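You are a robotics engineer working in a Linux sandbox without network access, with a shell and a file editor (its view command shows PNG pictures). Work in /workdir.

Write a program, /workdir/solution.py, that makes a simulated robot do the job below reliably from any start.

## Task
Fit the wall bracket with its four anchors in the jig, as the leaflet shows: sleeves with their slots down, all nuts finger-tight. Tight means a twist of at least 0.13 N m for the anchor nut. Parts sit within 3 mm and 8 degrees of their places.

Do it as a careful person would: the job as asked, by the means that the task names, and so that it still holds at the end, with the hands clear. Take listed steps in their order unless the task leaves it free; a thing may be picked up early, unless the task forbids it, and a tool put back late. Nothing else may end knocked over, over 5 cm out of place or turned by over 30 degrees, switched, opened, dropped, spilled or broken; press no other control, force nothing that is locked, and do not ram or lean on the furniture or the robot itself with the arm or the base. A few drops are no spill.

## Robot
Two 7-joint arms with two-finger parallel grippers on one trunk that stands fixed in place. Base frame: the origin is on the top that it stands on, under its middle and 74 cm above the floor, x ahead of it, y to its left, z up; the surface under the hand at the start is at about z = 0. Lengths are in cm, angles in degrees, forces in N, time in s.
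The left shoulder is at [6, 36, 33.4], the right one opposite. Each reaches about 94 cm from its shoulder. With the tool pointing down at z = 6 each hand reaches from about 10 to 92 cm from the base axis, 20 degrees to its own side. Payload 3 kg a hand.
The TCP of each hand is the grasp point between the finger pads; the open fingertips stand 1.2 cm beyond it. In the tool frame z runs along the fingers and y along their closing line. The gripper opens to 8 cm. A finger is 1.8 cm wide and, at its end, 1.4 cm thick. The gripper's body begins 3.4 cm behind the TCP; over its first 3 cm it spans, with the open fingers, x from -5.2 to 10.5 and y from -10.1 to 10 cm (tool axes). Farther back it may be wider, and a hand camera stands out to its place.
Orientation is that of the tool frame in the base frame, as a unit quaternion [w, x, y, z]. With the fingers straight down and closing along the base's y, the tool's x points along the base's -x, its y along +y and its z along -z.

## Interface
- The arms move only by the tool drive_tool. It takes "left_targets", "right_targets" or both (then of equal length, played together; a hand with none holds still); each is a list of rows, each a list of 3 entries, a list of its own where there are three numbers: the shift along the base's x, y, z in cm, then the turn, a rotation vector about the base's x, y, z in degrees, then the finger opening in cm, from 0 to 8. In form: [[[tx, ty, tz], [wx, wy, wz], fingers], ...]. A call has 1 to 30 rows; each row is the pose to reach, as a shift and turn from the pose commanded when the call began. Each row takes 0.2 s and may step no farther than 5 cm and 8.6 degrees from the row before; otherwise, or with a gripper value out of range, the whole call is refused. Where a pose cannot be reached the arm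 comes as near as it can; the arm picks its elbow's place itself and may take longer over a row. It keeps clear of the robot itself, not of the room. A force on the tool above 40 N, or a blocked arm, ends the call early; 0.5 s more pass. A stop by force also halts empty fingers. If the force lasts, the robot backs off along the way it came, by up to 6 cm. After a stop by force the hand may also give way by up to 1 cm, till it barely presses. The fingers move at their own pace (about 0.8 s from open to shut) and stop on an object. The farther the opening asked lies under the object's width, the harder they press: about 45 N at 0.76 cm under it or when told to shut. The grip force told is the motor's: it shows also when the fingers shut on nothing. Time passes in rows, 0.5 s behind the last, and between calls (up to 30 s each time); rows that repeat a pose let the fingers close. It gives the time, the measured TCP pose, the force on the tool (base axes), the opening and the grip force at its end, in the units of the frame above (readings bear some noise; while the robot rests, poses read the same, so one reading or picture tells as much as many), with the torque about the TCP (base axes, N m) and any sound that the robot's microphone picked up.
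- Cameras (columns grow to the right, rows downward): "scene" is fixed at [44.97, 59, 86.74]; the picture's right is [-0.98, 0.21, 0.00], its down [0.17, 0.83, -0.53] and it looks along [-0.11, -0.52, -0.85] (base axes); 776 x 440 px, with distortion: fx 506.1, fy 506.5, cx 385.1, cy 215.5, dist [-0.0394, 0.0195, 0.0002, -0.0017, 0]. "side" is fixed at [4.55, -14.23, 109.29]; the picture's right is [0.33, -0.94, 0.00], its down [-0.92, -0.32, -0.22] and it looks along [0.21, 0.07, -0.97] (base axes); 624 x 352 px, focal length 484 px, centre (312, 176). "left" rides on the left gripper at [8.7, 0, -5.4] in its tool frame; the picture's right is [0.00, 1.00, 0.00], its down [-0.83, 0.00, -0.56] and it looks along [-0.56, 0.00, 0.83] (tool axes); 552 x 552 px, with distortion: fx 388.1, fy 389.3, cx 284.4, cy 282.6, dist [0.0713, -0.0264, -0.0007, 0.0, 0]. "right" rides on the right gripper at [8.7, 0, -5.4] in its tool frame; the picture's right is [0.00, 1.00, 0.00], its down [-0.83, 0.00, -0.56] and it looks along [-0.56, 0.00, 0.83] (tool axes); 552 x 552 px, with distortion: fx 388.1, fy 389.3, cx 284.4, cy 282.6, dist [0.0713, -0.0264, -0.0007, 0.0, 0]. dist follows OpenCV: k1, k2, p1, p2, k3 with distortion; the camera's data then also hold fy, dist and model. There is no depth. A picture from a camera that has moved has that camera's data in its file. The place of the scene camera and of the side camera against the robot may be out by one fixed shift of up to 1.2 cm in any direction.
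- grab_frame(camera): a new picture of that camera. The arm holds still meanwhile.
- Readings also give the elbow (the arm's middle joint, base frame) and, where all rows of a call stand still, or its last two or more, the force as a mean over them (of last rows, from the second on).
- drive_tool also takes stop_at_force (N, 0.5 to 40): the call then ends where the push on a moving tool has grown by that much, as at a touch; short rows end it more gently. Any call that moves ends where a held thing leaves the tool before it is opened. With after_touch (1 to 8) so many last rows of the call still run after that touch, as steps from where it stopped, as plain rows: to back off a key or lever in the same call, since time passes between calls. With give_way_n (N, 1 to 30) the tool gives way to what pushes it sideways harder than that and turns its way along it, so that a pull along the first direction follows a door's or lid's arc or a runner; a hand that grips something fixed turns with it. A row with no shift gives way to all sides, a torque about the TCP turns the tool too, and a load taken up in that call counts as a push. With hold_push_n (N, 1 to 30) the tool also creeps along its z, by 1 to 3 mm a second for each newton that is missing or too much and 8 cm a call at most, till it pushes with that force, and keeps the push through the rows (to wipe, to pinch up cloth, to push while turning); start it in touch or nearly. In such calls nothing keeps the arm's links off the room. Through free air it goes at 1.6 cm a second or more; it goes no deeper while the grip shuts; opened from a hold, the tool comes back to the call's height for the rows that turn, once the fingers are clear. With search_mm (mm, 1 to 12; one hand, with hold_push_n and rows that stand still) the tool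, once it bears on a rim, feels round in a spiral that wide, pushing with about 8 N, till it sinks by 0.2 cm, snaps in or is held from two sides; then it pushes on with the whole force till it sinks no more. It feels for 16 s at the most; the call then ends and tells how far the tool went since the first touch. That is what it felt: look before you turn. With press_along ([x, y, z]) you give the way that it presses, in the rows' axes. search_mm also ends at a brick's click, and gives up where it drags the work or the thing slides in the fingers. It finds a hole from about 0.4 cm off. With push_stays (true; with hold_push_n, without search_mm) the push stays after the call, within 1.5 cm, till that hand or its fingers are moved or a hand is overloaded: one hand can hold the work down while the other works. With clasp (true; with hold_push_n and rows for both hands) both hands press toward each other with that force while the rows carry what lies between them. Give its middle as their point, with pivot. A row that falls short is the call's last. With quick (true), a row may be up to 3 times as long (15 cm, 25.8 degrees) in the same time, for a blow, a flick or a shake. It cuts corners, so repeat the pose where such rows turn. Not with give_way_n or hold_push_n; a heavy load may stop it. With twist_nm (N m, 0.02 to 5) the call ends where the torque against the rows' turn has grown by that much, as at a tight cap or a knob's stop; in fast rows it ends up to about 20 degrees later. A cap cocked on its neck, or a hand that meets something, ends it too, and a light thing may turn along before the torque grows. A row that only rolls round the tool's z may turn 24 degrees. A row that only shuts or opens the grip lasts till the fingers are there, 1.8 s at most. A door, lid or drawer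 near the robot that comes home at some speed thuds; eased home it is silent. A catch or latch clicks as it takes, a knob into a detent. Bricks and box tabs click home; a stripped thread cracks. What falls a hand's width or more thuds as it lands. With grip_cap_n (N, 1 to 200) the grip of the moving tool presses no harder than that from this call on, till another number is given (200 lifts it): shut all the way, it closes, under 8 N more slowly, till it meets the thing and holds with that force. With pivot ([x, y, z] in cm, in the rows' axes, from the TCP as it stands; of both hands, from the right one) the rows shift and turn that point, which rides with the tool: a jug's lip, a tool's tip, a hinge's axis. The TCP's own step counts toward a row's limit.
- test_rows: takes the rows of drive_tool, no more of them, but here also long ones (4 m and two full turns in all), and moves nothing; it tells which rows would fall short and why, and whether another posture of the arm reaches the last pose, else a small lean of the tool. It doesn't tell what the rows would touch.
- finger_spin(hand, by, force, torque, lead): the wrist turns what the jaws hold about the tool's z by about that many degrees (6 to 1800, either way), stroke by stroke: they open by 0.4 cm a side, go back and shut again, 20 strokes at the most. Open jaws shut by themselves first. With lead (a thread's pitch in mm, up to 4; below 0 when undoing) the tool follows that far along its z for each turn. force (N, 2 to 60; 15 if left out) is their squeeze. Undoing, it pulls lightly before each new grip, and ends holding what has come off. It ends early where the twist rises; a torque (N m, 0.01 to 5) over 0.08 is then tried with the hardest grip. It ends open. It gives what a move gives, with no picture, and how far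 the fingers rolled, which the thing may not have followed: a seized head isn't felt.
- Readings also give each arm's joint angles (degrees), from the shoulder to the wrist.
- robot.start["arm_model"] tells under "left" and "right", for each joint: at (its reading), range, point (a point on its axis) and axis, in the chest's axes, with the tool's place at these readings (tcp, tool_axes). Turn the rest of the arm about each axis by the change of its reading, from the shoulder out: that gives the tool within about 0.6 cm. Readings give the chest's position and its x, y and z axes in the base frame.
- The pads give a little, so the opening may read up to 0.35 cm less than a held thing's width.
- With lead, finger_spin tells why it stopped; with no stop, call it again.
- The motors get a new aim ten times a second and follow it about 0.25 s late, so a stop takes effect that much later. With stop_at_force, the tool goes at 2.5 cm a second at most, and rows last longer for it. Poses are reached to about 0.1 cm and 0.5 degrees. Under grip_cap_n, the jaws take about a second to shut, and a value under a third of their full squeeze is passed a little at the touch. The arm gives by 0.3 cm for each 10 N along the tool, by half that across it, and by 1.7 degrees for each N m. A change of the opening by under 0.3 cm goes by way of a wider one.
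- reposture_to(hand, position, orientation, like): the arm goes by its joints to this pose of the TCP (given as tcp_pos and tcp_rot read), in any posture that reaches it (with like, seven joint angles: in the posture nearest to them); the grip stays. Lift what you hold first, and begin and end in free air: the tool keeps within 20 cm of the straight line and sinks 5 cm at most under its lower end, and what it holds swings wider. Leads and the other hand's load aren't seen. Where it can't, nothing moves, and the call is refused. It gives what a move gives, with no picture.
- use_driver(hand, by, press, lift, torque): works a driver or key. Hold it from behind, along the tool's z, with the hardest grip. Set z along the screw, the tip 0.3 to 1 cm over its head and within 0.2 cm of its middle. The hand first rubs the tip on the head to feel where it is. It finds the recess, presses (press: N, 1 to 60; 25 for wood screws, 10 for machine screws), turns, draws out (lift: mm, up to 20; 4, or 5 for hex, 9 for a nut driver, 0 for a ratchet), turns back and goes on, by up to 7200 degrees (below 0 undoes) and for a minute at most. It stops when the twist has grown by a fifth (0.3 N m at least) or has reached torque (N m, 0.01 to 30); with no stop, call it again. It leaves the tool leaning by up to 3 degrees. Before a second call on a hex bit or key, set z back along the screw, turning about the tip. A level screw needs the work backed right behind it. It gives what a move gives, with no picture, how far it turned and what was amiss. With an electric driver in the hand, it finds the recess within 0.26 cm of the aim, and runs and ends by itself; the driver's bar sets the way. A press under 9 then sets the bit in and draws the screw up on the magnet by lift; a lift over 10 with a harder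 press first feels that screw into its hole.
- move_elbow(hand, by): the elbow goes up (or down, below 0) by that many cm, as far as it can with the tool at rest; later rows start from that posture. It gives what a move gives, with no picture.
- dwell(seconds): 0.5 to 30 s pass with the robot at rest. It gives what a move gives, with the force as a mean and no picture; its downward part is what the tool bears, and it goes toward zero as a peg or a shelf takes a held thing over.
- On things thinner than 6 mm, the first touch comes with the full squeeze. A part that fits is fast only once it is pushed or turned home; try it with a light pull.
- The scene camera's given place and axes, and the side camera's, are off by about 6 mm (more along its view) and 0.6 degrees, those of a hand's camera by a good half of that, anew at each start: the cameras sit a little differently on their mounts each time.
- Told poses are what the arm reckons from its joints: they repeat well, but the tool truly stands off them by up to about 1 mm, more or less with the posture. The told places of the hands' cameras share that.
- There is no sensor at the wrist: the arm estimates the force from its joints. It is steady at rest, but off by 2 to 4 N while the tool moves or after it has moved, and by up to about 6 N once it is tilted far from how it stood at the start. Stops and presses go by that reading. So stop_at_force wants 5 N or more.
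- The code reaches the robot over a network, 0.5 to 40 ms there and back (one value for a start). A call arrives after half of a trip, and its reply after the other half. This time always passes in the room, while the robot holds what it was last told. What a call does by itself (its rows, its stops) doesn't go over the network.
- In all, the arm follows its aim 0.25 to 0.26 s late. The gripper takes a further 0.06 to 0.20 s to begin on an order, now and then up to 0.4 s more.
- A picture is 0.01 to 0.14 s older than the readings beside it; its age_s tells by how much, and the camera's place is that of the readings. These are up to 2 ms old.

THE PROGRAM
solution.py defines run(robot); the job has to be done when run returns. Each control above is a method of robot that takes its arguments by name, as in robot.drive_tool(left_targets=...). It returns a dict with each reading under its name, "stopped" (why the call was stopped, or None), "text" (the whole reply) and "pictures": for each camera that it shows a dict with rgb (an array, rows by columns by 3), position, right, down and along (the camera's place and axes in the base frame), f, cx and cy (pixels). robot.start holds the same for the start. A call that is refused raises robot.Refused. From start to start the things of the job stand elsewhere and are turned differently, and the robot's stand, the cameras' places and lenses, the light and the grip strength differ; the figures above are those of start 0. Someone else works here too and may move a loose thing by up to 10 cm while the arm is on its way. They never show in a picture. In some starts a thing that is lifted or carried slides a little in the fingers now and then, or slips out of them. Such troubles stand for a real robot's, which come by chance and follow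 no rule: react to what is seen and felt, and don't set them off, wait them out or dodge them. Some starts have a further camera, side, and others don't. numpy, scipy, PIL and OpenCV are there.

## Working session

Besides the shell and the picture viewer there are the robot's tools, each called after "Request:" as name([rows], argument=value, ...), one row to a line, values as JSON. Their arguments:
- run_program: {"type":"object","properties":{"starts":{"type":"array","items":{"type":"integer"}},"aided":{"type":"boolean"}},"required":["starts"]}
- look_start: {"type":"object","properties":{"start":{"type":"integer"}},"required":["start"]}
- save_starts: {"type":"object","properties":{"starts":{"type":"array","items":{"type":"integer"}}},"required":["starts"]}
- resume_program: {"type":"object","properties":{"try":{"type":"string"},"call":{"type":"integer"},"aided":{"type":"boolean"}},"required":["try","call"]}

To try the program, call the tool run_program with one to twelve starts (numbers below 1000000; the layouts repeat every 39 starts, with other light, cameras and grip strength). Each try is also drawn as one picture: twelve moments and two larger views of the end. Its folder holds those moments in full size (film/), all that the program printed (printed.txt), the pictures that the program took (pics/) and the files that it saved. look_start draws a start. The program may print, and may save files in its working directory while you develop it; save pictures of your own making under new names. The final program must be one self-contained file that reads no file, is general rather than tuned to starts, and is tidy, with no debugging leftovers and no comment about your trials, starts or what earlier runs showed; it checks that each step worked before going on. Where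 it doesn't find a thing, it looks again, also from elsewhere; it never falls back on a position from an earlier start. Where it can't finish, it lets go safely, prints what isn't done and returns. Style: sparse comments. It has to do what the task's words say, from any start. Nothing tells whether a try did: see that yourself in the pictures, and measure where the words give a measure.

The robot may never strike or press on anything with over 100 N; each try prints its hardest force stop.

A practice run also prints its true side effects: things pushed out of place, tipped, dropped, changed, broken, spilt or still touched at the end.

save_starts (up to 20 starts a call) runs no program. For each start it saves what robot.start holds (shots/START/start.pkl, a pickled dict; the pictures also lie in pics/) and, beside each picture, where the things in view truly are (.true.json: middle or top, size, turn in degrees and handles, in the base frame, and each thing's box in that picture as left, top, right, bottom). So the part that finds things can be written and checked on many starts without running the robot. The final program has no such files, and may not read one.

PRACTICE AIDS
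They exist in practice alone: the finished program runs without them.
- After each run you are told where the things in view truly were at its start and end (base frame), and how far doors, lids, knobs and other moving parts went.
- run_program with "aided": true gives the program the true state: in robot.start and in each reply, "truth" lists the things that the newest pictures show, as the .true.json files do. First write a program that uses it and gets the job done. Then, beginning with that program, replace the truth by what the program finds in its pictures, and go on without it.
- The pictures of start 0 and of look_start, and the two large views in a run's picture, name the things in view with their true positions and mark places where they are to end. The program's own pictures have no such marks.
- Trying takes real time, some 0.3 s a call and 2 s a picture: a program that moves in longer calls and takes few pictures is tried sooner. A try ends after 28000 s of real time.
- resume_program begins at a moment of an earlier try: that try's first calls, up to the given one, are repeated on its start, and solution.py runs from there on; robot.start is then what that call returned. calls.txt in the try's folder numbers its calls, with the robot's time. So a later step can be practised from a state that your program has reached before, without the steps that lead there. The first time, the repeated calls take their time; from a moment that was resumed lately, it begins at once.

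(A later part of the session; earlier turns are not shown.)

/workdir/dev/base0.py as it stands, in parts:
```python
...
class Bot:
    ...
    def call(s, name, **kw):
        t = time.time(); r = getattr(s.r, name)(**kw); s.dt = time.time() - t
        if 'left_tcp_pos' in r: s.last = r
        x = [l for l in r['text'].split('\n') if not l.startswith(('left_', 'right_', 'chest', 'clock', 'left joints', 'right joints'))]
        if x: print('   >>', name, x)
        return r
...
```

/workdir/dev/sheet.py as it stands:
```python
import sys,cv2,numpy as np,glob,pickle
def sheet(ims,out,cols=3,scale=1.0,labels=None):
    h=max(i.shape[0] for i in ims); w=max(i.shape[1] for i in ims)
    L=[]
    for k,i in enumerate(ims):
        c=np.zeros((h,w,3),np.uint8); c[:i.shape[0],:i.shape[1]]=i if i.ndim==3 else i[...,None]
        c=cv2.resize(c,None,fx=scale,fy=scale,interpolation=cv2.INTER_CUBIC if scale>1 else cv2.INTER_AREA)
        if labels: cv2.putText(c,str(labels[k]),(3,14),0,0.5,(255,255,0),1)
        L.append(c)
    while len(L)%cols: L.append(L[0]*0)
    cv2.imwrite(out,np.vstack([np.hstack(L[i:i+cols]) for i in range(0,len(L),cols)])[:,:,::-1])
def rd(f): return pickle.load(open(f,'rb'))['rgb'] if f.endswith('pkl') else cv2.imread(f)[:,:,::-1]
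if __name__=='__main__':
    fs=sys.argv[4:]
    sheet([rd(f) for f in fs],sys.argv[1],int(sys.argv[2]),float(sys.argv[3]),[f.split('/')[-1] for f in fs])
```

Request:
run_program(starts=[39,78,117], aided=true)

```text
start 39: the program ran to its end; ended at 386 s after 288 calls; force stops 1, the hardest at 40 N; side effects: none; picture: runs/006_start39/film.png
truly, at the start (base frame, cm): wall bracket middle [43.4, -35.7, 2.3], turned -47.0 degrees; anchor bolt middle [20.5, 22.4, 5.9], turned -107.0 degrees; slotted sleeve middle [47.5, 2.9, 3.0], turned 60.0 degrees; anchor washer middle [28.5, -17.6, 2.1], turned -89.0 degrees; anchor bolt middle [18.7, 17.7, 5.9], turned -90.0 degrees; slotted sleeve middle [32.0, 40.9, 3.0], turned -63.0 degrees; anchor washer middle [28.6, -22.6, 2.1], turned -89.0 degrees; anchor bolt middle [16.8, 13.1, 5.9], turned -123.0 degrees; slotted sleeve middle [20.4, 30.8, 3.0], turned -80.0 degrees; anchor washer middle [28.7, -27.6, 2.1], turned -89.0 degrees; anchor bolt middle [15.0, 8.4, 5.9], turned -78.0 degrees; slotted sleeve middle [47.3, 22.6, 3.0], turned 69.0 degrees; anchor washer middle [28.8, -32.5, 2.1], turned -89.0 degrees; anchor nut middle [21.3, -20.5, 1.7], turned 46.0 degrees; anchor nut middle [19.9, -6.8, 0.5], turned 48.0 degrees; anchor nut middle [36.7, -18.2, 0.5], turned -33.0 degrees
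truly, at the end (base frame, cm): wall bracket middle [43.5, 16.4, 2.9], turned 38.0 degrees; anchor bolt middle [41.8, 10.9, 4.3], turned 49.0 degrees; slotted sleeve middle [29.0, -5.4, 5.8], turned 57.0 degrees; anchor washer middle [49.3, 3.3, 0.1], turned -67.0 degrees; anchor bolt middle [29.9, 7.4, 2.0], turned 132.0 degrees; slotted sleeve middle [30.3, 8.2, 1.7], turned 76.0 degrees; anchor washer middle [48.1, 23.7, 0.1], turned -29.0 degrees; anchor bolt middle [35.6, -5.1, 5.8], turned -154.0 degrees; slotted sleeve middle [20.4, 30.8, 3.0], turned -80.0 degrees; anchor washer middle [28.7, -27.6, 2.1], turned -89.0 degrees; anchor bolt middle [29.0, -5.4, 5.9], turned -89.0 degrees; slotted sleeve middle [35.6, -5.1, 5.7], turned 68.0 degrees; anchor washer middle [28.8, -32.5, 2.1], turned -89.0 degrees; anchor nut middle [21.3, -20.5, 1.7], turned 46.0 degrees; anchor nut middle [34.5, -16.6, 0.5], turned -148.0 degrees; anchor nut middle [22.6, -5.9, 1.0], turned 45.0 degrees

start 78: the program ran to its end; ended at 407 s after 296 calls; force stops 3, the hardest at 40 N; side effects: none; picture: runs/006_start78/film.png
truly, at the start (base frame, cm): wall bracket middle [43.4, -35.7, 2.3], turned -47.0 degrees; anchor bolt middle [20.5, 22.4, 5.9], turned -107.0 degrees; slotted sleeve middle [47.5, 2.9, 3.0], turned 60.0 degrees; anchor washer middle [28.5, -17.6, 2.1], turned -89.0 degrees; anchor bolt middle [18.7, 17.7, 5.9], turned -90.0 degrees; slotted sleeve middle [32.0, 40.9, 3.0], turned -63.0 degrees; anchor washer middle [28.6, -22.6, 2.1], turned -89.0 degrees; anchor bolt middle [16.8, 13.1, 5.9], turned -123.0 degrees; slotted sleeve middle [20.4, 30.8, 3.0], turned -80.0 degrees; anchor washer middle [28.7, -27.6,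 2.1], turned -89.0 degrees; anchor bolt middle [15.0, 8.4, 5.9], turned -78.0 degrees; slotted sleeve middle [47.3, 22.6, 3.0], turned 69.0 degrees; anchor washer middle [28.8, -32.5, 2.1], turned -89.0 degrees; anchor nut middle [21.3, -20.5, 1.7], turned 46.0 degrees; anchor nut middle [19.9, -6.8, 0.5], turned 48.0 degrees; anchor nut middle [36.7, -18.2, 0.5], turned -33.0 degrees
truly, at the end (base frame, cm): wall bracket middle [36.1, 15.3, 3.9], turned 66.0 degrees; anchor bolt middle [36.4, 7.8, 2.1], turned 98.0 degrees; slotted sleeve middle [28.9, -5.4, 5.8], turned 58.0 degrees; anchor washer middle [28.5, -17.6, 2.1], turned -89.0 degrees; anchor bolt middle [30.2, 8.8, 2.7], turned 38.0 degrees; slotted sleeve middle [30.2, 8.8, 2.7], turned 3.0 degrees; anchor washer middle [28.6, -22.6, 2.1], turned -89.0 degrees; anchor bolt middle [35.4, -5.2, 5.8], turned -153.0 degrees; slotted sleeve middle [20.4, 30.8, 3.0], turned -80.0 degrees; anchor washer middle [28.7, -27.6, 2.1], turned -89.0 degrees; anchor bolt middle [28.9, -5.4, 5.9], turned -89.0 degrees; slotted sleeve middle [35.4, -5.2, 5.7], turned 66.0 degrees; anchor washer middle [28.8, -32.5, 2.1], turned -89.0 degrees; anchor nut middle [21.3, -20.5, 1.7], turned 46.0 degrees; anchor nut middle [37.1, -16.4, 0.5], turned 83.0 degrees; anchor nut middle [36.7, -18.3, 0.5], turned -36.0 degrees

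start 117: the program ran to its end; ended at 431 s after 298 calls; force stops 3, the hardest at 46 N; side effects: none; picture: runs/006_start117/film.png
truly, at the start (base frame, cm): wall bracket middle [43.4, -35.7, 2.3], turned -47.0 degrees; anchor bolt middle [20.5, 22.4, 5.9], turned -107.0 degrees; slotted sleeve middle [47.5, 2.9, 3.0], turned 60.0 degrees; anchor washer middle [28.5, -17.6, 2.1], turned -89.0 degrees; anchor bolt middle [18.7, 17.7, 5.9], turned -90.0 degrees; slotted sleeve middle [32.0, 40.9, 3.0], turned -63.0 degrees; anchor washer middle [28.6, -22.6, 2.1], turned -89.0 degrees; anchor bolt middle [16.8, 13.1, 5.9], turned -123.0 degrees; slotted sleeve middle [20.4, 30.8, 3.0], turned -80.0 degrees; anchor washer middle [28.7, -27.6, 2.1], turned -89.0 degrees; anchor bolt middle [15.0, 8.4, 5.9], turned -78.0 degrees; slotted sleeve middle [47.3, 22.6, 3.0], turned 69.0 degrees; anchor washer middle [28.8, -32.5, 2.1], turned -89.0 degrees; anchor nut middle [21.3, -20.5, 1.7], turned 46.0 degrees; anchor nut middle [19.9, -6.8, 0.5], turned 48.0 degrees; anchor nut middle [36.7, -18.2, 0.5], turned -33.0 degrees
truly, at the end (base frame, cm): wall bracket middle [37.6, 14.9, 3.9], turned 71.0 degrees; anchor bolt middle [37.8, 7.4, 2.2], turned 40.0 degrees; slotted sleeve middle [28.8, -5.3, 5.8], turned 58.0 degrees; anchor washer middle [20.9, 12.8, 0.1], turned -113.0 degrees; anchor bolt middle [30.7, 7.7, 2.5], turned 105.0 degrees; slotted sleeve middle [31.0, 8.1, 2.3], turned 18.0 degrees; anchor washer middle [45.4, 18.9, 0.1], turned 89.0 degrees; anchor bolt middle [34.3, -5.7, 6.0], turned -151.0 degrees; slotted sleeve middle [20.4, 30.8, 3.0], turned -80.0 degrees; anchor washer middle [28.7, -27.6, 2.1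], turned -89.0 degrees; anchor bolt middle [28.8, -5.3, 5.9], turned -90.0 degrees; slotted sleeve middle [34.3, -5.7, 5.9], turned 66.0 degrees; anchor washer middle [28.8, -32.5, 2.1], turned -89.0 degrees; anchor nut middle [21.3, -20.5, 1.7], turned 46.0 degrees; anchor nut middle [35.0, -14.3, 1.0], turned 72.0 degrees; anchor nut middle [31.4, 3.8, 2.2], turned -97.0 degrees
```

```bash
cd /workdir; grep -v -E "^snap" runs/006_start39/log.txt | cut -c1-200 | head -40; R=runs/006_start39;  python3 dev/sheet.py /tmp/a.png 4 .7 $R/snap_00[1-9]* $R/snap_01[0-2]*
```

```text
go left [35. 50. 35.] g8.0 err [0.06 0.   0.01] [0. 0. 0.] F [1.3, -0.2, -0.1] gap 8.0 0.1 t 4.5 dt 2.5
go right [ 30. -10.  28.] g8.0 err [ 0.   -0.04 -0.09] [-0.34  0.   -0.11] F [0.8, -1.4, -0.8] gap 8.0 0.0 t 7.3 dt 1.6
== bolt 0
go right [15.   8.4  9.8] g4 err [ 0.02 -0.05 -0.04] [ 0.04 -0.23 -0.19] F [-0.3, 0.7, -0.5] gap 4.0 0.2 t 12.3 dt 1.1
go right [15.   8.4  9.8] g0 err [ 0.02 -0.03 -0.03] [ 0.04 -0.23 -0.08] F [-0.7, 1.7, 0.1] gap 1.12 39.3 t 13.4 dt 1.9
go right [15.   8.4 21. ] g0 err [ 0.   -0.01  0.  ] [ 0.04 -0.23 -0.19] F [-0.3, -0.6, -2.5] gap 1.12 39.1 t 14.8 dt 2.0
   >> grab_frame ['taken']
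go right [28.82 -7.25 11.3 ] g0 err [ 0.03 -0.02 -0.02] [ 0.12 -0.11  0.15] F [0.4, -2.0, -1.4] gap 1.12 39.3 t 18.2 dt 1.6
   >> grab_frame ['taken']
   >> drive_tool ["stopped in row 4 (right hand): the force on the tool changed by as much as was asked; the commanded pose now lies on the row's line, as far along as the tool got"]
go right [28.82 -7.25  9.3 ] g0 err [0.07 0.   0.45] [ 0.37 -0.32  0.15] F [2.5, 1.2, -1.9] gap 1.12 38.7 t 19.9 dt 2.1
   reached [28.89 -7.25  9.75] want 9.8
   >> grab_frame ['taken']
   TRUTH [([28.9, -7.2, 5.9], -91.0, 1, [1.2, 10.6])]
go right [28.89 -7.25  9.75] g3.2 err [-0.07  0.   -0.01] [-0.5   0.54 -0.01] F [0.3, -0.1, -0.5] gap 3.2 0.2 t 20.8 dt 0.9
go right [28.82 -7.25 13.8 ] g3.2 err [-0.06 -0.01 -0.04] [-0.5   0.54 -0.01] F [-0.4, -1.3, -0.6] gap 3.2 0.0 t 22.1 dt 0.8
   >> grab_frame ['taken']
   TRUTH [([28.8, -7.2, 5.9], -90.0, 0, [1.2, 10.6])]
== bolt 1
go right [16.8 13.1  9.8] g4 err [-0.04 -0.01  0.04] [-0.27  0.19 -0.19] F [0.5, -0.9, 0.1] gap 4.0 0.0 t 27.9 dt 1.2
go right [16.8 13.1  9.8] g0 err [-0.05 -0.02  0.04] [-0.27  0.19 -0.19] F [1.2, -1.0, 0.6] gap 1.12 38.9 t 29.0 dt 1.0
go right [16.8 13.1 21. ] g0 err [-0.02 -0.07 -0.04] [-0.38  0.17 -0.08] F [-0.2, 0.6, -2.1] gap 1.12 39.3 t 30.3 dt 1.6
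   >> grab_frame ['taken']
go right [35.22 -7.25 11.3 ] g0 err [-0.06 -0.06 -0.03] [-0.32  0.36 -0.45] F [0.1, 1.1, -0.8] gap 1.12 38.8 t 33.9 dt 2.1
   >> grab_frame ['taken']
   >> drive_tool ["stopped in row 4 (right hand): the force on the tool changed by as much as was asked; the commanded pose now lies on the row's line, as far along as the tool got"]
go right [35.22 -7.25  9.3 ] g0 err [-0.04  0.02  0.5 ] [-0.1   0.24 -0.45] F [-1.0, -0.7, 1.3] gap 1.12 39.0 t 35.5 dt 2.2
   reached [35.18 -7.23  9.8 ] want 9.8
   >> grab_frame ['taken']
   TRUTH [([35.3, -7.2, 5.9], -151.0, 0, [1.2, 10.6])]
go right [35.18 -7.23  9.8 ] g3.2 err [0. 0. 0.] [0. 0. 0.] F [-0.8, -0.6, -0.9] gap 3.2 0.0 t 36.7 dt 1.1
go right [35.22 -7.25 13.8 ] g3.2 err [-0.02 -0.04  0.01] [-0.23  0.02  0.23] F [-0.5, -0.1, -0.4] gap 3.2 0.0 t 37.8 dt 0.9
   >> grab_frame ['taken']
   TRUTH [([35.2, -7.3, 5.9], -151.0, 0, [1.2, 10.6])]
== bolt 2
go right [18.7 17.7  9.8] g4 err [0.   0.   0.01] [-0.04  0.23  0.04] F [1.1, -1.3, -1.8] gap 4.0 0.0 t 44.2 dt 1.6
go right [18.7 17.7  9.8] g0 err [0.   0.   0.01] [-0.04  0.23  0.04] F [1.2, -0.6, -1.1] gap 1.12 39.0 t 45.3 dt 1.2
go right [18.7 17.7 21. ] g0 err [-0.01 -0.07 -0.04] [-0.15  0.21  0.04] F [1.3, -0.4, -1.0] gap 1.12 38.6 t 46.6 dt 2.0
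   >> grab_frame ['taken']
go right [28.82  3.15 11.3 ] g0 err [-0.06 -0.04  0.03] [-0.25  0.07  0.15] F [0.3, -0.5, -0.3] gap 1.12 39.0 t 49.9 dt 1.9
```

View /tmp/a.png

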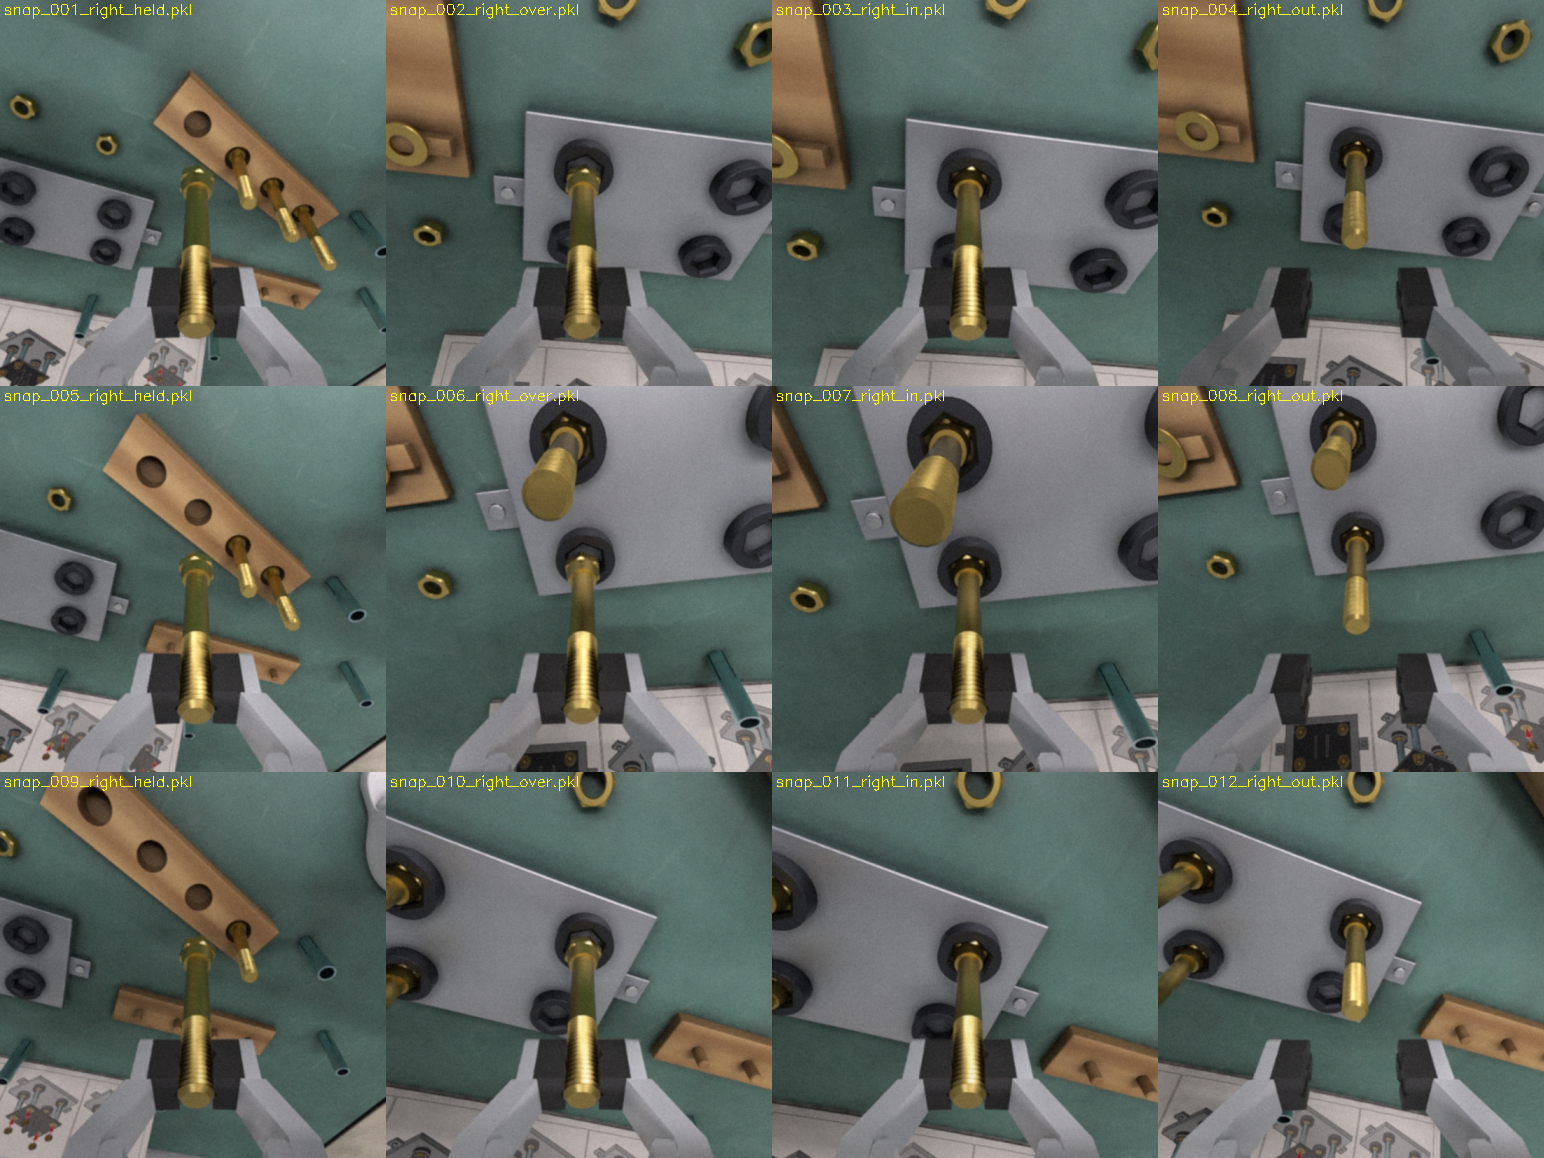

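```bash
cd /workdir; sed -i "s/if x: print('   >>'/if x and x != ['taken']: print('   >>'/" dev/base0.py; grep -v -E "^snap|taken" runs/006_start39/log.txt | cut -c1-150 | sed -n '/sleeve 2/,/washer 1/p'; R=runs/006_start39; ls $R | grep snap | sed -n '28,48p' | tr '\n' ' ';  python3 dev/sheet.py /tmp/a.png 4 .7 $R/snap_03[0-9]* $R/snap_04[0-1]*
```

```text
== sleeve 2
go left [32.  40.9  5.2] g4 err [-0.05  0.05  0.02] [ 0.21  0.13 -0.14] F [1.4, -0.2, 0.1] gap 3.96 0.0 t 123.6 dt 1.6
go left [32.  40.9  5.2] g0 err [-0.05  0.05  0.02] [0.31 0.14 0.42] F [1.8, 0.2, 1.2] gap 1.56 39.4 t 124.8 dt 1.3
go left [32.  40.9 19. ] g0 err [-0.06  0.   -0.03] [0.31 0.14 0.42] F [2.1, 0.0, -1.7] gap 1.56 39.1 t 126.3 dt 3.3
go left [28.82  3.15 16.3 ] g0 err [-0.06  0.07  0.03] [0.16 0.16 0.32] F [1.6, 0.7, 1.0] gap 1.56 39.1 t 130.0 dt 3.0
go left [28.82  3.15 10.  ] g0 err [-0.04  0.03 -0.06] [0.14 0.16 0.21] F [3.2, -0.6, 0.9] gap 1.56 38.7 t 133.2 dt 5.7
   reached [28.78  3.18  9.94] want 10.5
   TRUTH [([28.8, 3.2, 7.7], -54.0, 0, [4.7, 10.7])]
go left [28.82  3.15 10.  ] g2.8 err [-0.06  0.01  0.01] [0.14 0.16 0.21] F [2.9, -0.7, 0.4] gap 2.76 0.0 t 134.2 dt 1.2
go left [28.82  3.15 14.5 ] g2.8 err [-0.09  0.06 -0.03] [0.18 0.05 0.33] F [2.0, 0.0, -0.4] gap 2.76 0.0 t 135.3 dt 1.0
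   TRUTH [([28.8, 3.1, 5.8], -54.0, 0, [2.8, 8.8])]
== sleeve 3
   >> drive_tool ["left hand out of reach, approached as far as the arm can: row 1 (row 1: the arm would meet the robot's body; short by 3.4 cm and 0.
go left [20.4 30.8  5.2] g4 err [-0.01  0.05  3.34] [ 0.3   0.05 -0.14] F [1.6, 0.3, -0.2] gap 3.96 0.1 t 140.9 dt 0.7
go left [20.39 30.85  8.54] g0 err [0.01 0.   0.  ] [0. 0. 0.] F [1.7, -0.1, 0.0] gap 0.0 29.7 t 142.1 dt 1.1
   >> drive_tool ["left hand out of reach, approached as far as the arm can: row 2 (row 2: the arm would meet the robot's body; short by 0.7 cm and 0.
go left [20.4 30.8 19. ] g0 err [-0.02  0.01 -4.27] [-0.01 -0.26  0.11] F [1.7, -1.2, -0.9] gap 0.0 30.0 t 143.0 dt 0.9
go left [35.22  3.15 16.3 ] g0 err [0.02 0.03 0.05] [-0.28  0.31  0.36] F [1.3, -0.6, 0.6] gap 0.0 30.5 t 146.3 dt 1.7
   >> drive_tool ["stopped in row 11 (left hand): the force on the tool changed by as much as was asked; the commanded pose now lies on the row's line
go left [35.22  3.15 10.  ] g0 err [-0.    0.01  2.07] [-0.28  0.31  0.36] F [1.0, 0.1, 1.3] gap 0.0 30.3 t 149.1 dt 2.4
   reached [35.22  3.16 12.07] want 10.5
   TRUTH []
   >> drive_tool ['the left tool went since the first touch: [-0.1, 0.06, 0.0]']
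   reached [35.17  3.2  12.06] want 10.5
   TRUTH []
go left [35.17  3.2  12.06] g2.8 err [-0.02  0.   -0.01] [0.14 0.06 0.09] F [1.6, -0.8, 0.0] gap 2.8 0.0 t 167.8 dt 1.3
go left [35.22  3.15 14.5 ] g2.8 err [-0.04  0.05 -0.29] [0.14 0.06 0.09] F [0.3, -1.1, -1.6] gap 2.8 0.1 t 168.8 dt 0.6
   TRUTH []
go left [35. 50. 35.] g2.8 err [ 0.   -0.03  0.02] [-0.23  0.23 -0.23] F [1.4, 0.1, -0.6] gap 2.8 0.1 t 173.0 dt 2.7
== bracket
go right [ 43.4 -35.7   3.4] g6.5 err [-0.03 -0.12 -0.04] [-0.15  0.06  0.07] F [-0.5, -0.3, -0.5] gap 6.52 0.0 t 178.1 dt 1.4
go right [ 43.4 -35.7   3.4] g0 err [-0.07 -0.12 -0.05] [-0.15  0.06  0.07] F [-0.3, 0.3, 4.2] gap 3.2 39.1 t 179.7 dt 2.3
go right [ 43.4 -35.7  17. ] g0 err [-0.08 -0.09 -0.08] [-0.15  0.06  0.07] F [-0.2, -1.4, -5.7] gap 3.2 39.2 t 181.3 dt 2.8
go right [32.02 -2.05 14.5 ] g0 err [ 0.05  0.1  -0.05] [ 0.11 -0.   -0.  ] F [0.0, -0.8, -5.8] gap 3.2 39.4 t 185.6 dt 2.5
   >> drive_tool ["stopped in row 6 (right hand): the force on the tool changed by as much as was asked; the commanded pose now lies on the row's line
go right [32.02 -2.05 11.7 ] g0 err [0.02 0.07 0.44] [ 0.11 -0.   -0.  ] F [1.1, -0.2, -4.4] gap 3.2 39.4 t 187.5 dt 4.7
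   reached [32.04 -1.98 12.14] want 12.2
   TRUTH [([32.1, -2.0, 11.1], -90.0, 0, [8.8, 13.4])]
go right [32.04 -1.98 12.14] g6.5 err [0.09 0.01 0.04] [0. 0. 0.] F [0.3, -0.4, -0.1] gap 6.48 0.0 t 189.4 dt 2.0
go right [32.02 -2.05 16.2 ] g6.5 err [ 0.07 -0.02  0.09] [0. 0. 0.] F [0.2, -0.2, -1.2] gap 6.48 0.1 t 190.6 dt 0.8
   TRUTH [([32.1, -2.0, 11.1], -90.0, 0, [8.8, 13.4])]
go right [33.39 -2.   20.33] g6.5 err [ 0.05 -0.04  0.06] [ 0.23  0.04 -0.04] F [-1.2, -0.4, -0.6] gap 6.48 0.1 t 192.9 dt 1.2
== washer 0
go right [ 28.5  -17.6    2.55] g4 err [0.11 0.   0.09] [-0.24  0.08  0.32] F [-1.2, -0.9, -1.9] gap 4.0 0.1 t 200.3 dt 1.8
go right [ 28.5  -17.6    2.55] g0 err [0.1  0.   0.09] [-0.24  0.08  0.32] F [-0.8, -0.4, -1.7] gap 2.48 39.1 t 201.3 dt 1.4
go right [ 28.5 -17.6  16. ] g0 err [ 0.01 -0.01  0.03] [-0.24  0.08  0.16] F [-0.4, 1.0, -2.1] gap 2.48 38.6 t 202.9 dt 2.4
go right [28.82 -7.25 11.7 ] g0 err [ 0.03 -0.03  0.07] [-0.24  0.08  0.32] F [-0.1, 1.4, -1.3] gap 2.48 39.1 t 205.4 dt 1.7
   >> drive_tool ["stopped in row 4 (right hand): the force on the tool changed by as much as was asked; the commanded pose now lies on the row's line
go right [28.82 -7.25  9.85] g0 err [ 0.05 -0.03  0.57] [-0.24  0.08  0.16] F [-0.3, 0.1, -0.3] gap 2.48 38.8 t 206.9 dt 3.9
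   reached [28.87 -7.28 10.42] want 10.35
   TRUTH [([28.9, -7.3, 9.9], -89.0, 0, [9.8, 10.1])]
go right [28.87 -7.28 10.42] g3.4 err [0. 0. 0.] [ 0.08 -0.08  0.  ] F [0.2, 1.0, -0.5] gap 3.36 0.0 t 208.1 dt 3.5
go right [28.82 -7.25 14.35] g3.4 err [-0.02  0.01  0.  ] [ 0.08 -0.08  0.16] F [1.2, -1.1, -1.3] gap 3.36 0.1 t 209.1 dt 1.6
   TRUTH [([28.8, -7.2, 9.3], -88.0, 0, [9.2, 9.5])]
== washer 1
snap_028_left_out.pkl snap_029_left_held.pkl snap_030_left_over.pkl snap_031_left_stuck.pkl snap_032_left_in.pkl snap_033_left_out.pkl snap_034_right_pre.pkl snap_035_right_grip.pkl snap_036_right_held.pkl snap_037_right_over.pkl snap_038_right_in.pkl snap_039_right_out.pkl snap_040_right.pkl snap_041_right_pre.pkl snap_042_right_grip.pkl snap_043_right_held.pkl snap_044_right_over.pkl snap_045_right_in.pkl snap_046_right_out.pkl snap_047_right_pre.pkl snap_048_right_grip.pkl 
```

View /tmp/a.png

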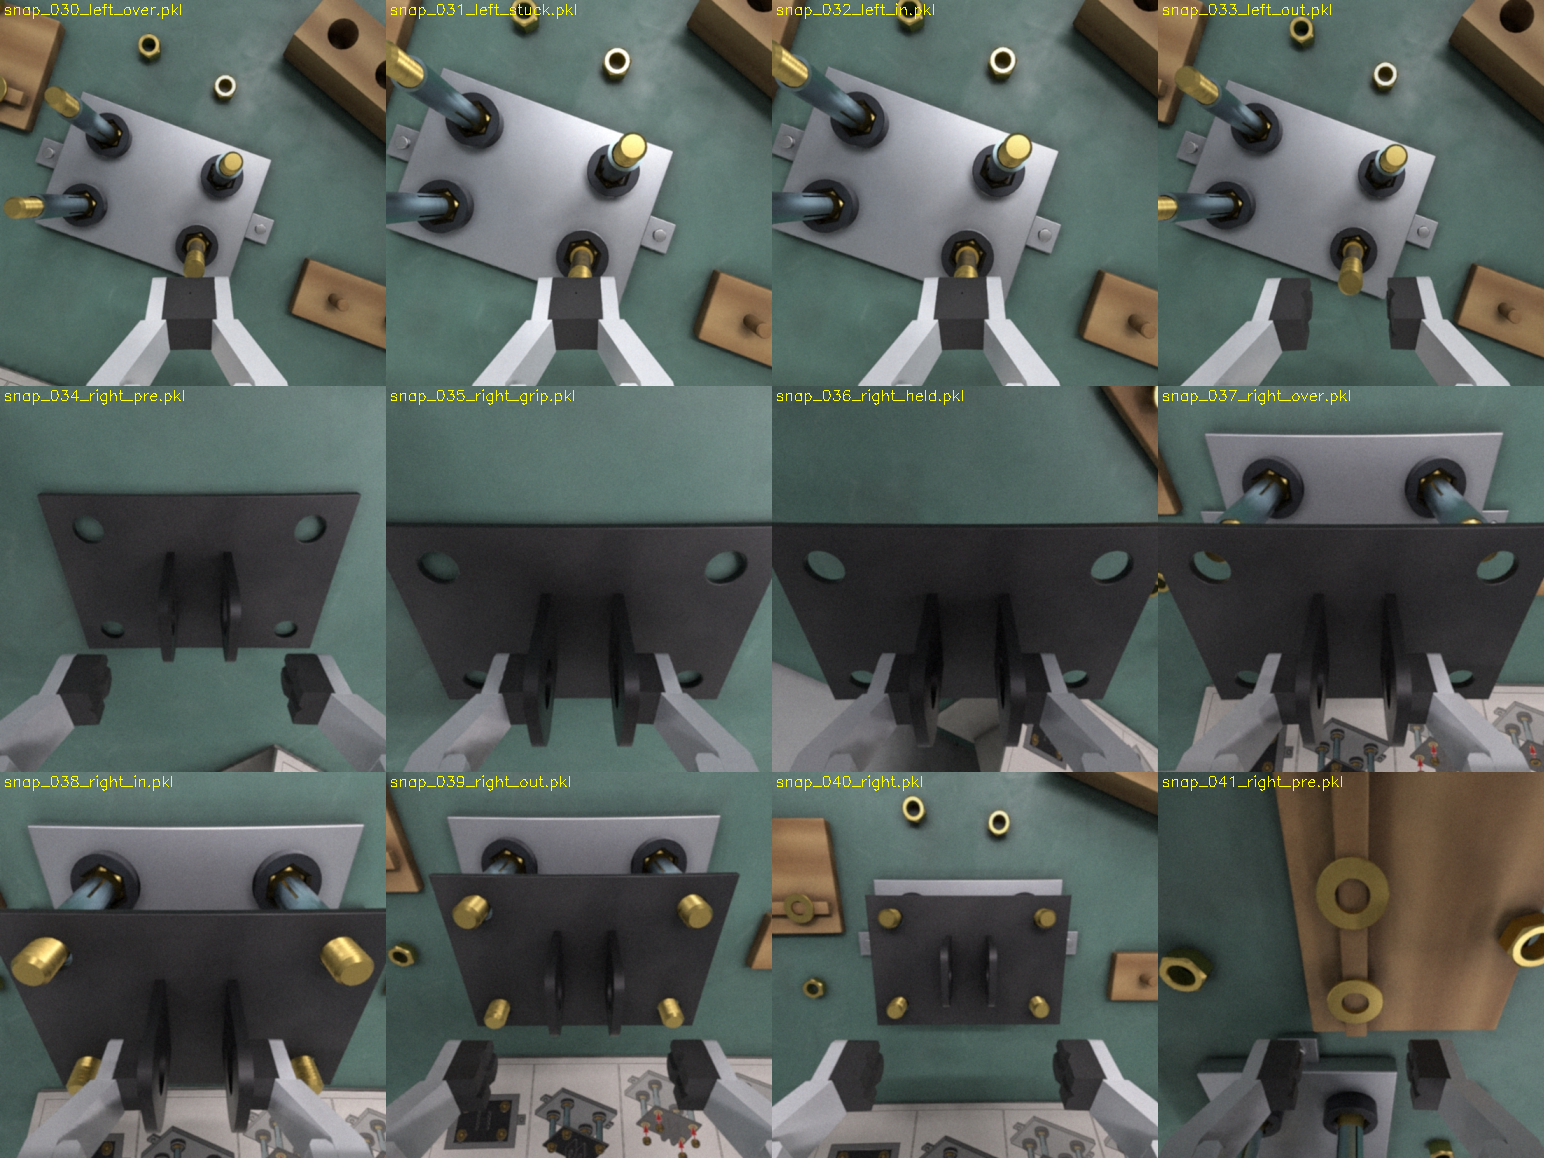

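```bash
cd /workdir; grep -v -E "^snap|taken" runs/006_start39/log.txt | sed -n '/washer 1/,/nut 1/p' | grep -E "==|>>|TRUTH|spin|reached" | cut -c1-260; R=runs/006_start39; python3 dev/sheet.py /tmp/a.png 4 .7 $R/snap_04[2-6]* $R/snap_05[0-2]* $R/snap_06[5-9]* $R/snap_07[0-2]*
```

```text
== washer 1
   >> drive_tool ["stopped in row 4 (right hand): the force on the tool changed by as much as was asked; the commanded pose now lies on the row's line, as far along as the tool got"]
   reached [35.32 -7.22 10.43] want 10.35
   TRUTH [([35.3, -7.2, 10.0], -89.0, 1, [9.9, 10.1])]
   TRUTH [([35.3, -7.2, 9.3], -89.0, 0, [9.2, 9.5])]
== washer 2
   >> drive_tool ['right hand out of reach, approached as far as the arm can: row 6 (row 6: joint 2, 4 at its end (1 is at the shoulder); short by 2.1 cm and 0.0 degrees)']
   >> drive_tool ['right hand out of reach, approached as far as the arm can: row 1 (row 1: joint 2, 4 at its end (1 is at the shoulder); short by 2.3 cm and 0.0 degrees)']
   >> drive_tool ['right hand out of reach, approached as far as the arm can: row 1 (row 1: joint 2, 4 at its end (1 is at the shoulder); short by 2.1 cm and 0.0 degrees)']
   >> drive_tool ['right hand out of reach, approached as far as the arm can: row 1 (row 1: joint 2, 4 at its end (1 is at the shoulder); short by 2.4 cm and 0.0 degrees)']
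   >> drive_tool ["right hand out of reach, approached as far as the arm can: row 5 (row 5: the arm would meet the robot's body; short by 1.2 cm and 0.0 degrees)"]
   >> drive_tool ["stopped in row 4 (right hand): the force on the tool changed by as much as was asked; the commanded pose now lies on the row's line, as far along as the tool got"]
   reached [28.75  3.36 10.61] want 10.35
   TRUTH []
   TRUTH []
== washer 3
   >> drive_tool ['right hand out of reach, approached as far as the arm can: row 8 (row 8: joint 2, 4 at its end (1 is at the shoulder); short by 3.9 cm and 0.0 degrees)']
   >> drive_tool ['right hand out of reach, approached as far as the arm can: row 1 (row 1: joint 2, 4 at its end (1 is at the shoulder); short by 3.0 cm and 0.0 degrees)']
   >> drive_tool ['right hand out of reach, approached as far as the arm can: row 1 (row 1: joint 2, 4 at its end (1 is at the shoulder); short by 2.9 cm and 0.0 degrees)']
   >> drive_tool ['right hand out of reach, approached as far as the arm can: row 1 (row 1: joint 2, 4 at its end (1 is at the shoulder); short by 3.3 cm and 0.0 degrees)']
   >> drive_tool ["right hand out of reach, approached as far as the arm can: row 2 (row 2: the arm would meet the robot's body; short by 1.2 cm and 0.0 degrees)"]
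   >> drive_tool ['stops so far: 1, the hardest at 40 N', 'stopped in row 8 (right hand): the force on the tool passed its limit at 40 N (the readings are from after the stop); the commanded pose is now the measured one']
   >> drive_tool ['stops so far: 1, the hardest at 40 N', "stopped in row 2 (right hand): the force on the tool changed by as much as was asked; the commanded pose now lies on the row's line, as far along as the tool got"]
   reached [35.72  3.11 12.64] want 10.35
   TRUTH []
   >> drive_tool ['the right tool went since the first touch: [-0.29, -0.14, -0.46]', 'stops so far: 1, the hardest at 40 N']
   reached [35.47  2.93 12.14] want 10.35
   TRUTH []
   >> drive_tool ['stops so far: 1, the hardest at 40 N']
   >> drive_tool ['stops so far: 1, the hardest at 40 N']
   TRUTH []
   >> drive_tool ['stops so far: 1, the hardest at 40 N']
   >> drive_tool ['stops so far: 1, the hardest at 40 N']
== nut 0
   >> drive_tool ['right hand out of reach, approached as far as the arm can: row 6 (row 6: joint 2, 4 at its end (1 is at the shoulder); short by 2.7 cm and 3.0 degrees)', 'stops so far: 1, the hardest at 40 N']
   >> drive_tool ['right hand out of reach, approached as far as the arm can: row 1 (row 1: joint 2, 4 at its end (1 is at the shoulder); short by 3.5 cm and 0.0 degrees)', 'stops so far: 1, the hardest at 40 N']
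   >> drive_tool ['right hand out of reach, approached as far as the arm can: row 1 (row 1: joint 2, 4 at its end (1 is at the shoulder); short by 3.3 cm and 0.0 degrees)', 'stops so far: 1, the hardest at 40 N']
   >> drive_tool ['stops so far: 1, the hardest at 40 N']
   >> drive_tool ['right hand out of reach, approached as far as the arm can: row 1 (row 1: joint 2, 4 at its end (1 is at the shoulder); short by 2.7 cm and 0.0 degrees)', 'stops so far: 1, the hardest at 40 N']
   >> drive_tool ["right hand out of reach, approached as far as the arm can: row 4 (row 4: the arm would meet the robot's body; short by 0.8 cm and 1.0 degrees)", 'stops so far: 1, the hardest at 40 N']
   >> drive_tool ['stops so far: 1, the hardest at 40 N']
   >> drive_tool ['stops so far: 1, the hardest at 40 N']
   TRUTH []
   >> finger_spin ['stops so far: 1, the hardest at 40 N', 'fingers rolled: 0.0', 'strokes: 0', 'stopped: the jaws are shut, and hold nothing']
spin 289.8 [28.85 -7.3  11.06] 0.0 [0.8, -1.0, -0.4] [0.1, -0.02, 0.1] [-28.7, -59.5, 93.7, 154.9, 79.1, 61.4, -1.0] 1.293452501296997
   TRUTH []
   >> finger_spin ['stops so far: 1, the hardest at 40 N', 'fingers rolled: 0.0', 'strokes: 0', 'stopped: the jaws are shut, and hold nothing']
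spin 291.9 [28.85 -7.3  11.06] 0.0 [1.2, -0.9, -0.7] [0.08, 0.03, 0.09] [-28.7, -59.5, 93.7, 154.9, 79.1, 61.4, -1.0] 1.326678991317749
   TRUTH []
   >> finger_spin ['stops so far: 1, the hardest at 40 N', 'fingers rolled: 0.0', 'strokes: 0', 'stopped: the jaws are shut, and hold nothing']
spin 294.0 [28.85 -7.3  11.06] 0.0 [0.8, -0.7, -0.7] [0.07, -0.03, 0.12] [-28.7, -59.5, 93.7, 154.9, 79.1, 61.4, -1.0] 1.3907496929168701
   TRUTH []
   >> finger_spin ['stops so far: 1, the hardest at 40 N', 'fingers rolled: 0.0', 'strokes: 0', 'stopped: the jaws are shut, and hold nothing']
spin 296.1 [28.85 -7.3  11.06] 0.0 [0.9, -1.1, -1.1] [0.11, -0.01, 0.11] [-28.7, -59.5, 93.7, 154.9, 79.1, 61.4, -1.0] 1.528611660003662
   TRUTH []
   >> drive_tool ['stops so far: 1, the hardest at 40 N']
   >> drive_tool ['stops so far: 1, the hardest at 40 N']
== nut 1
```

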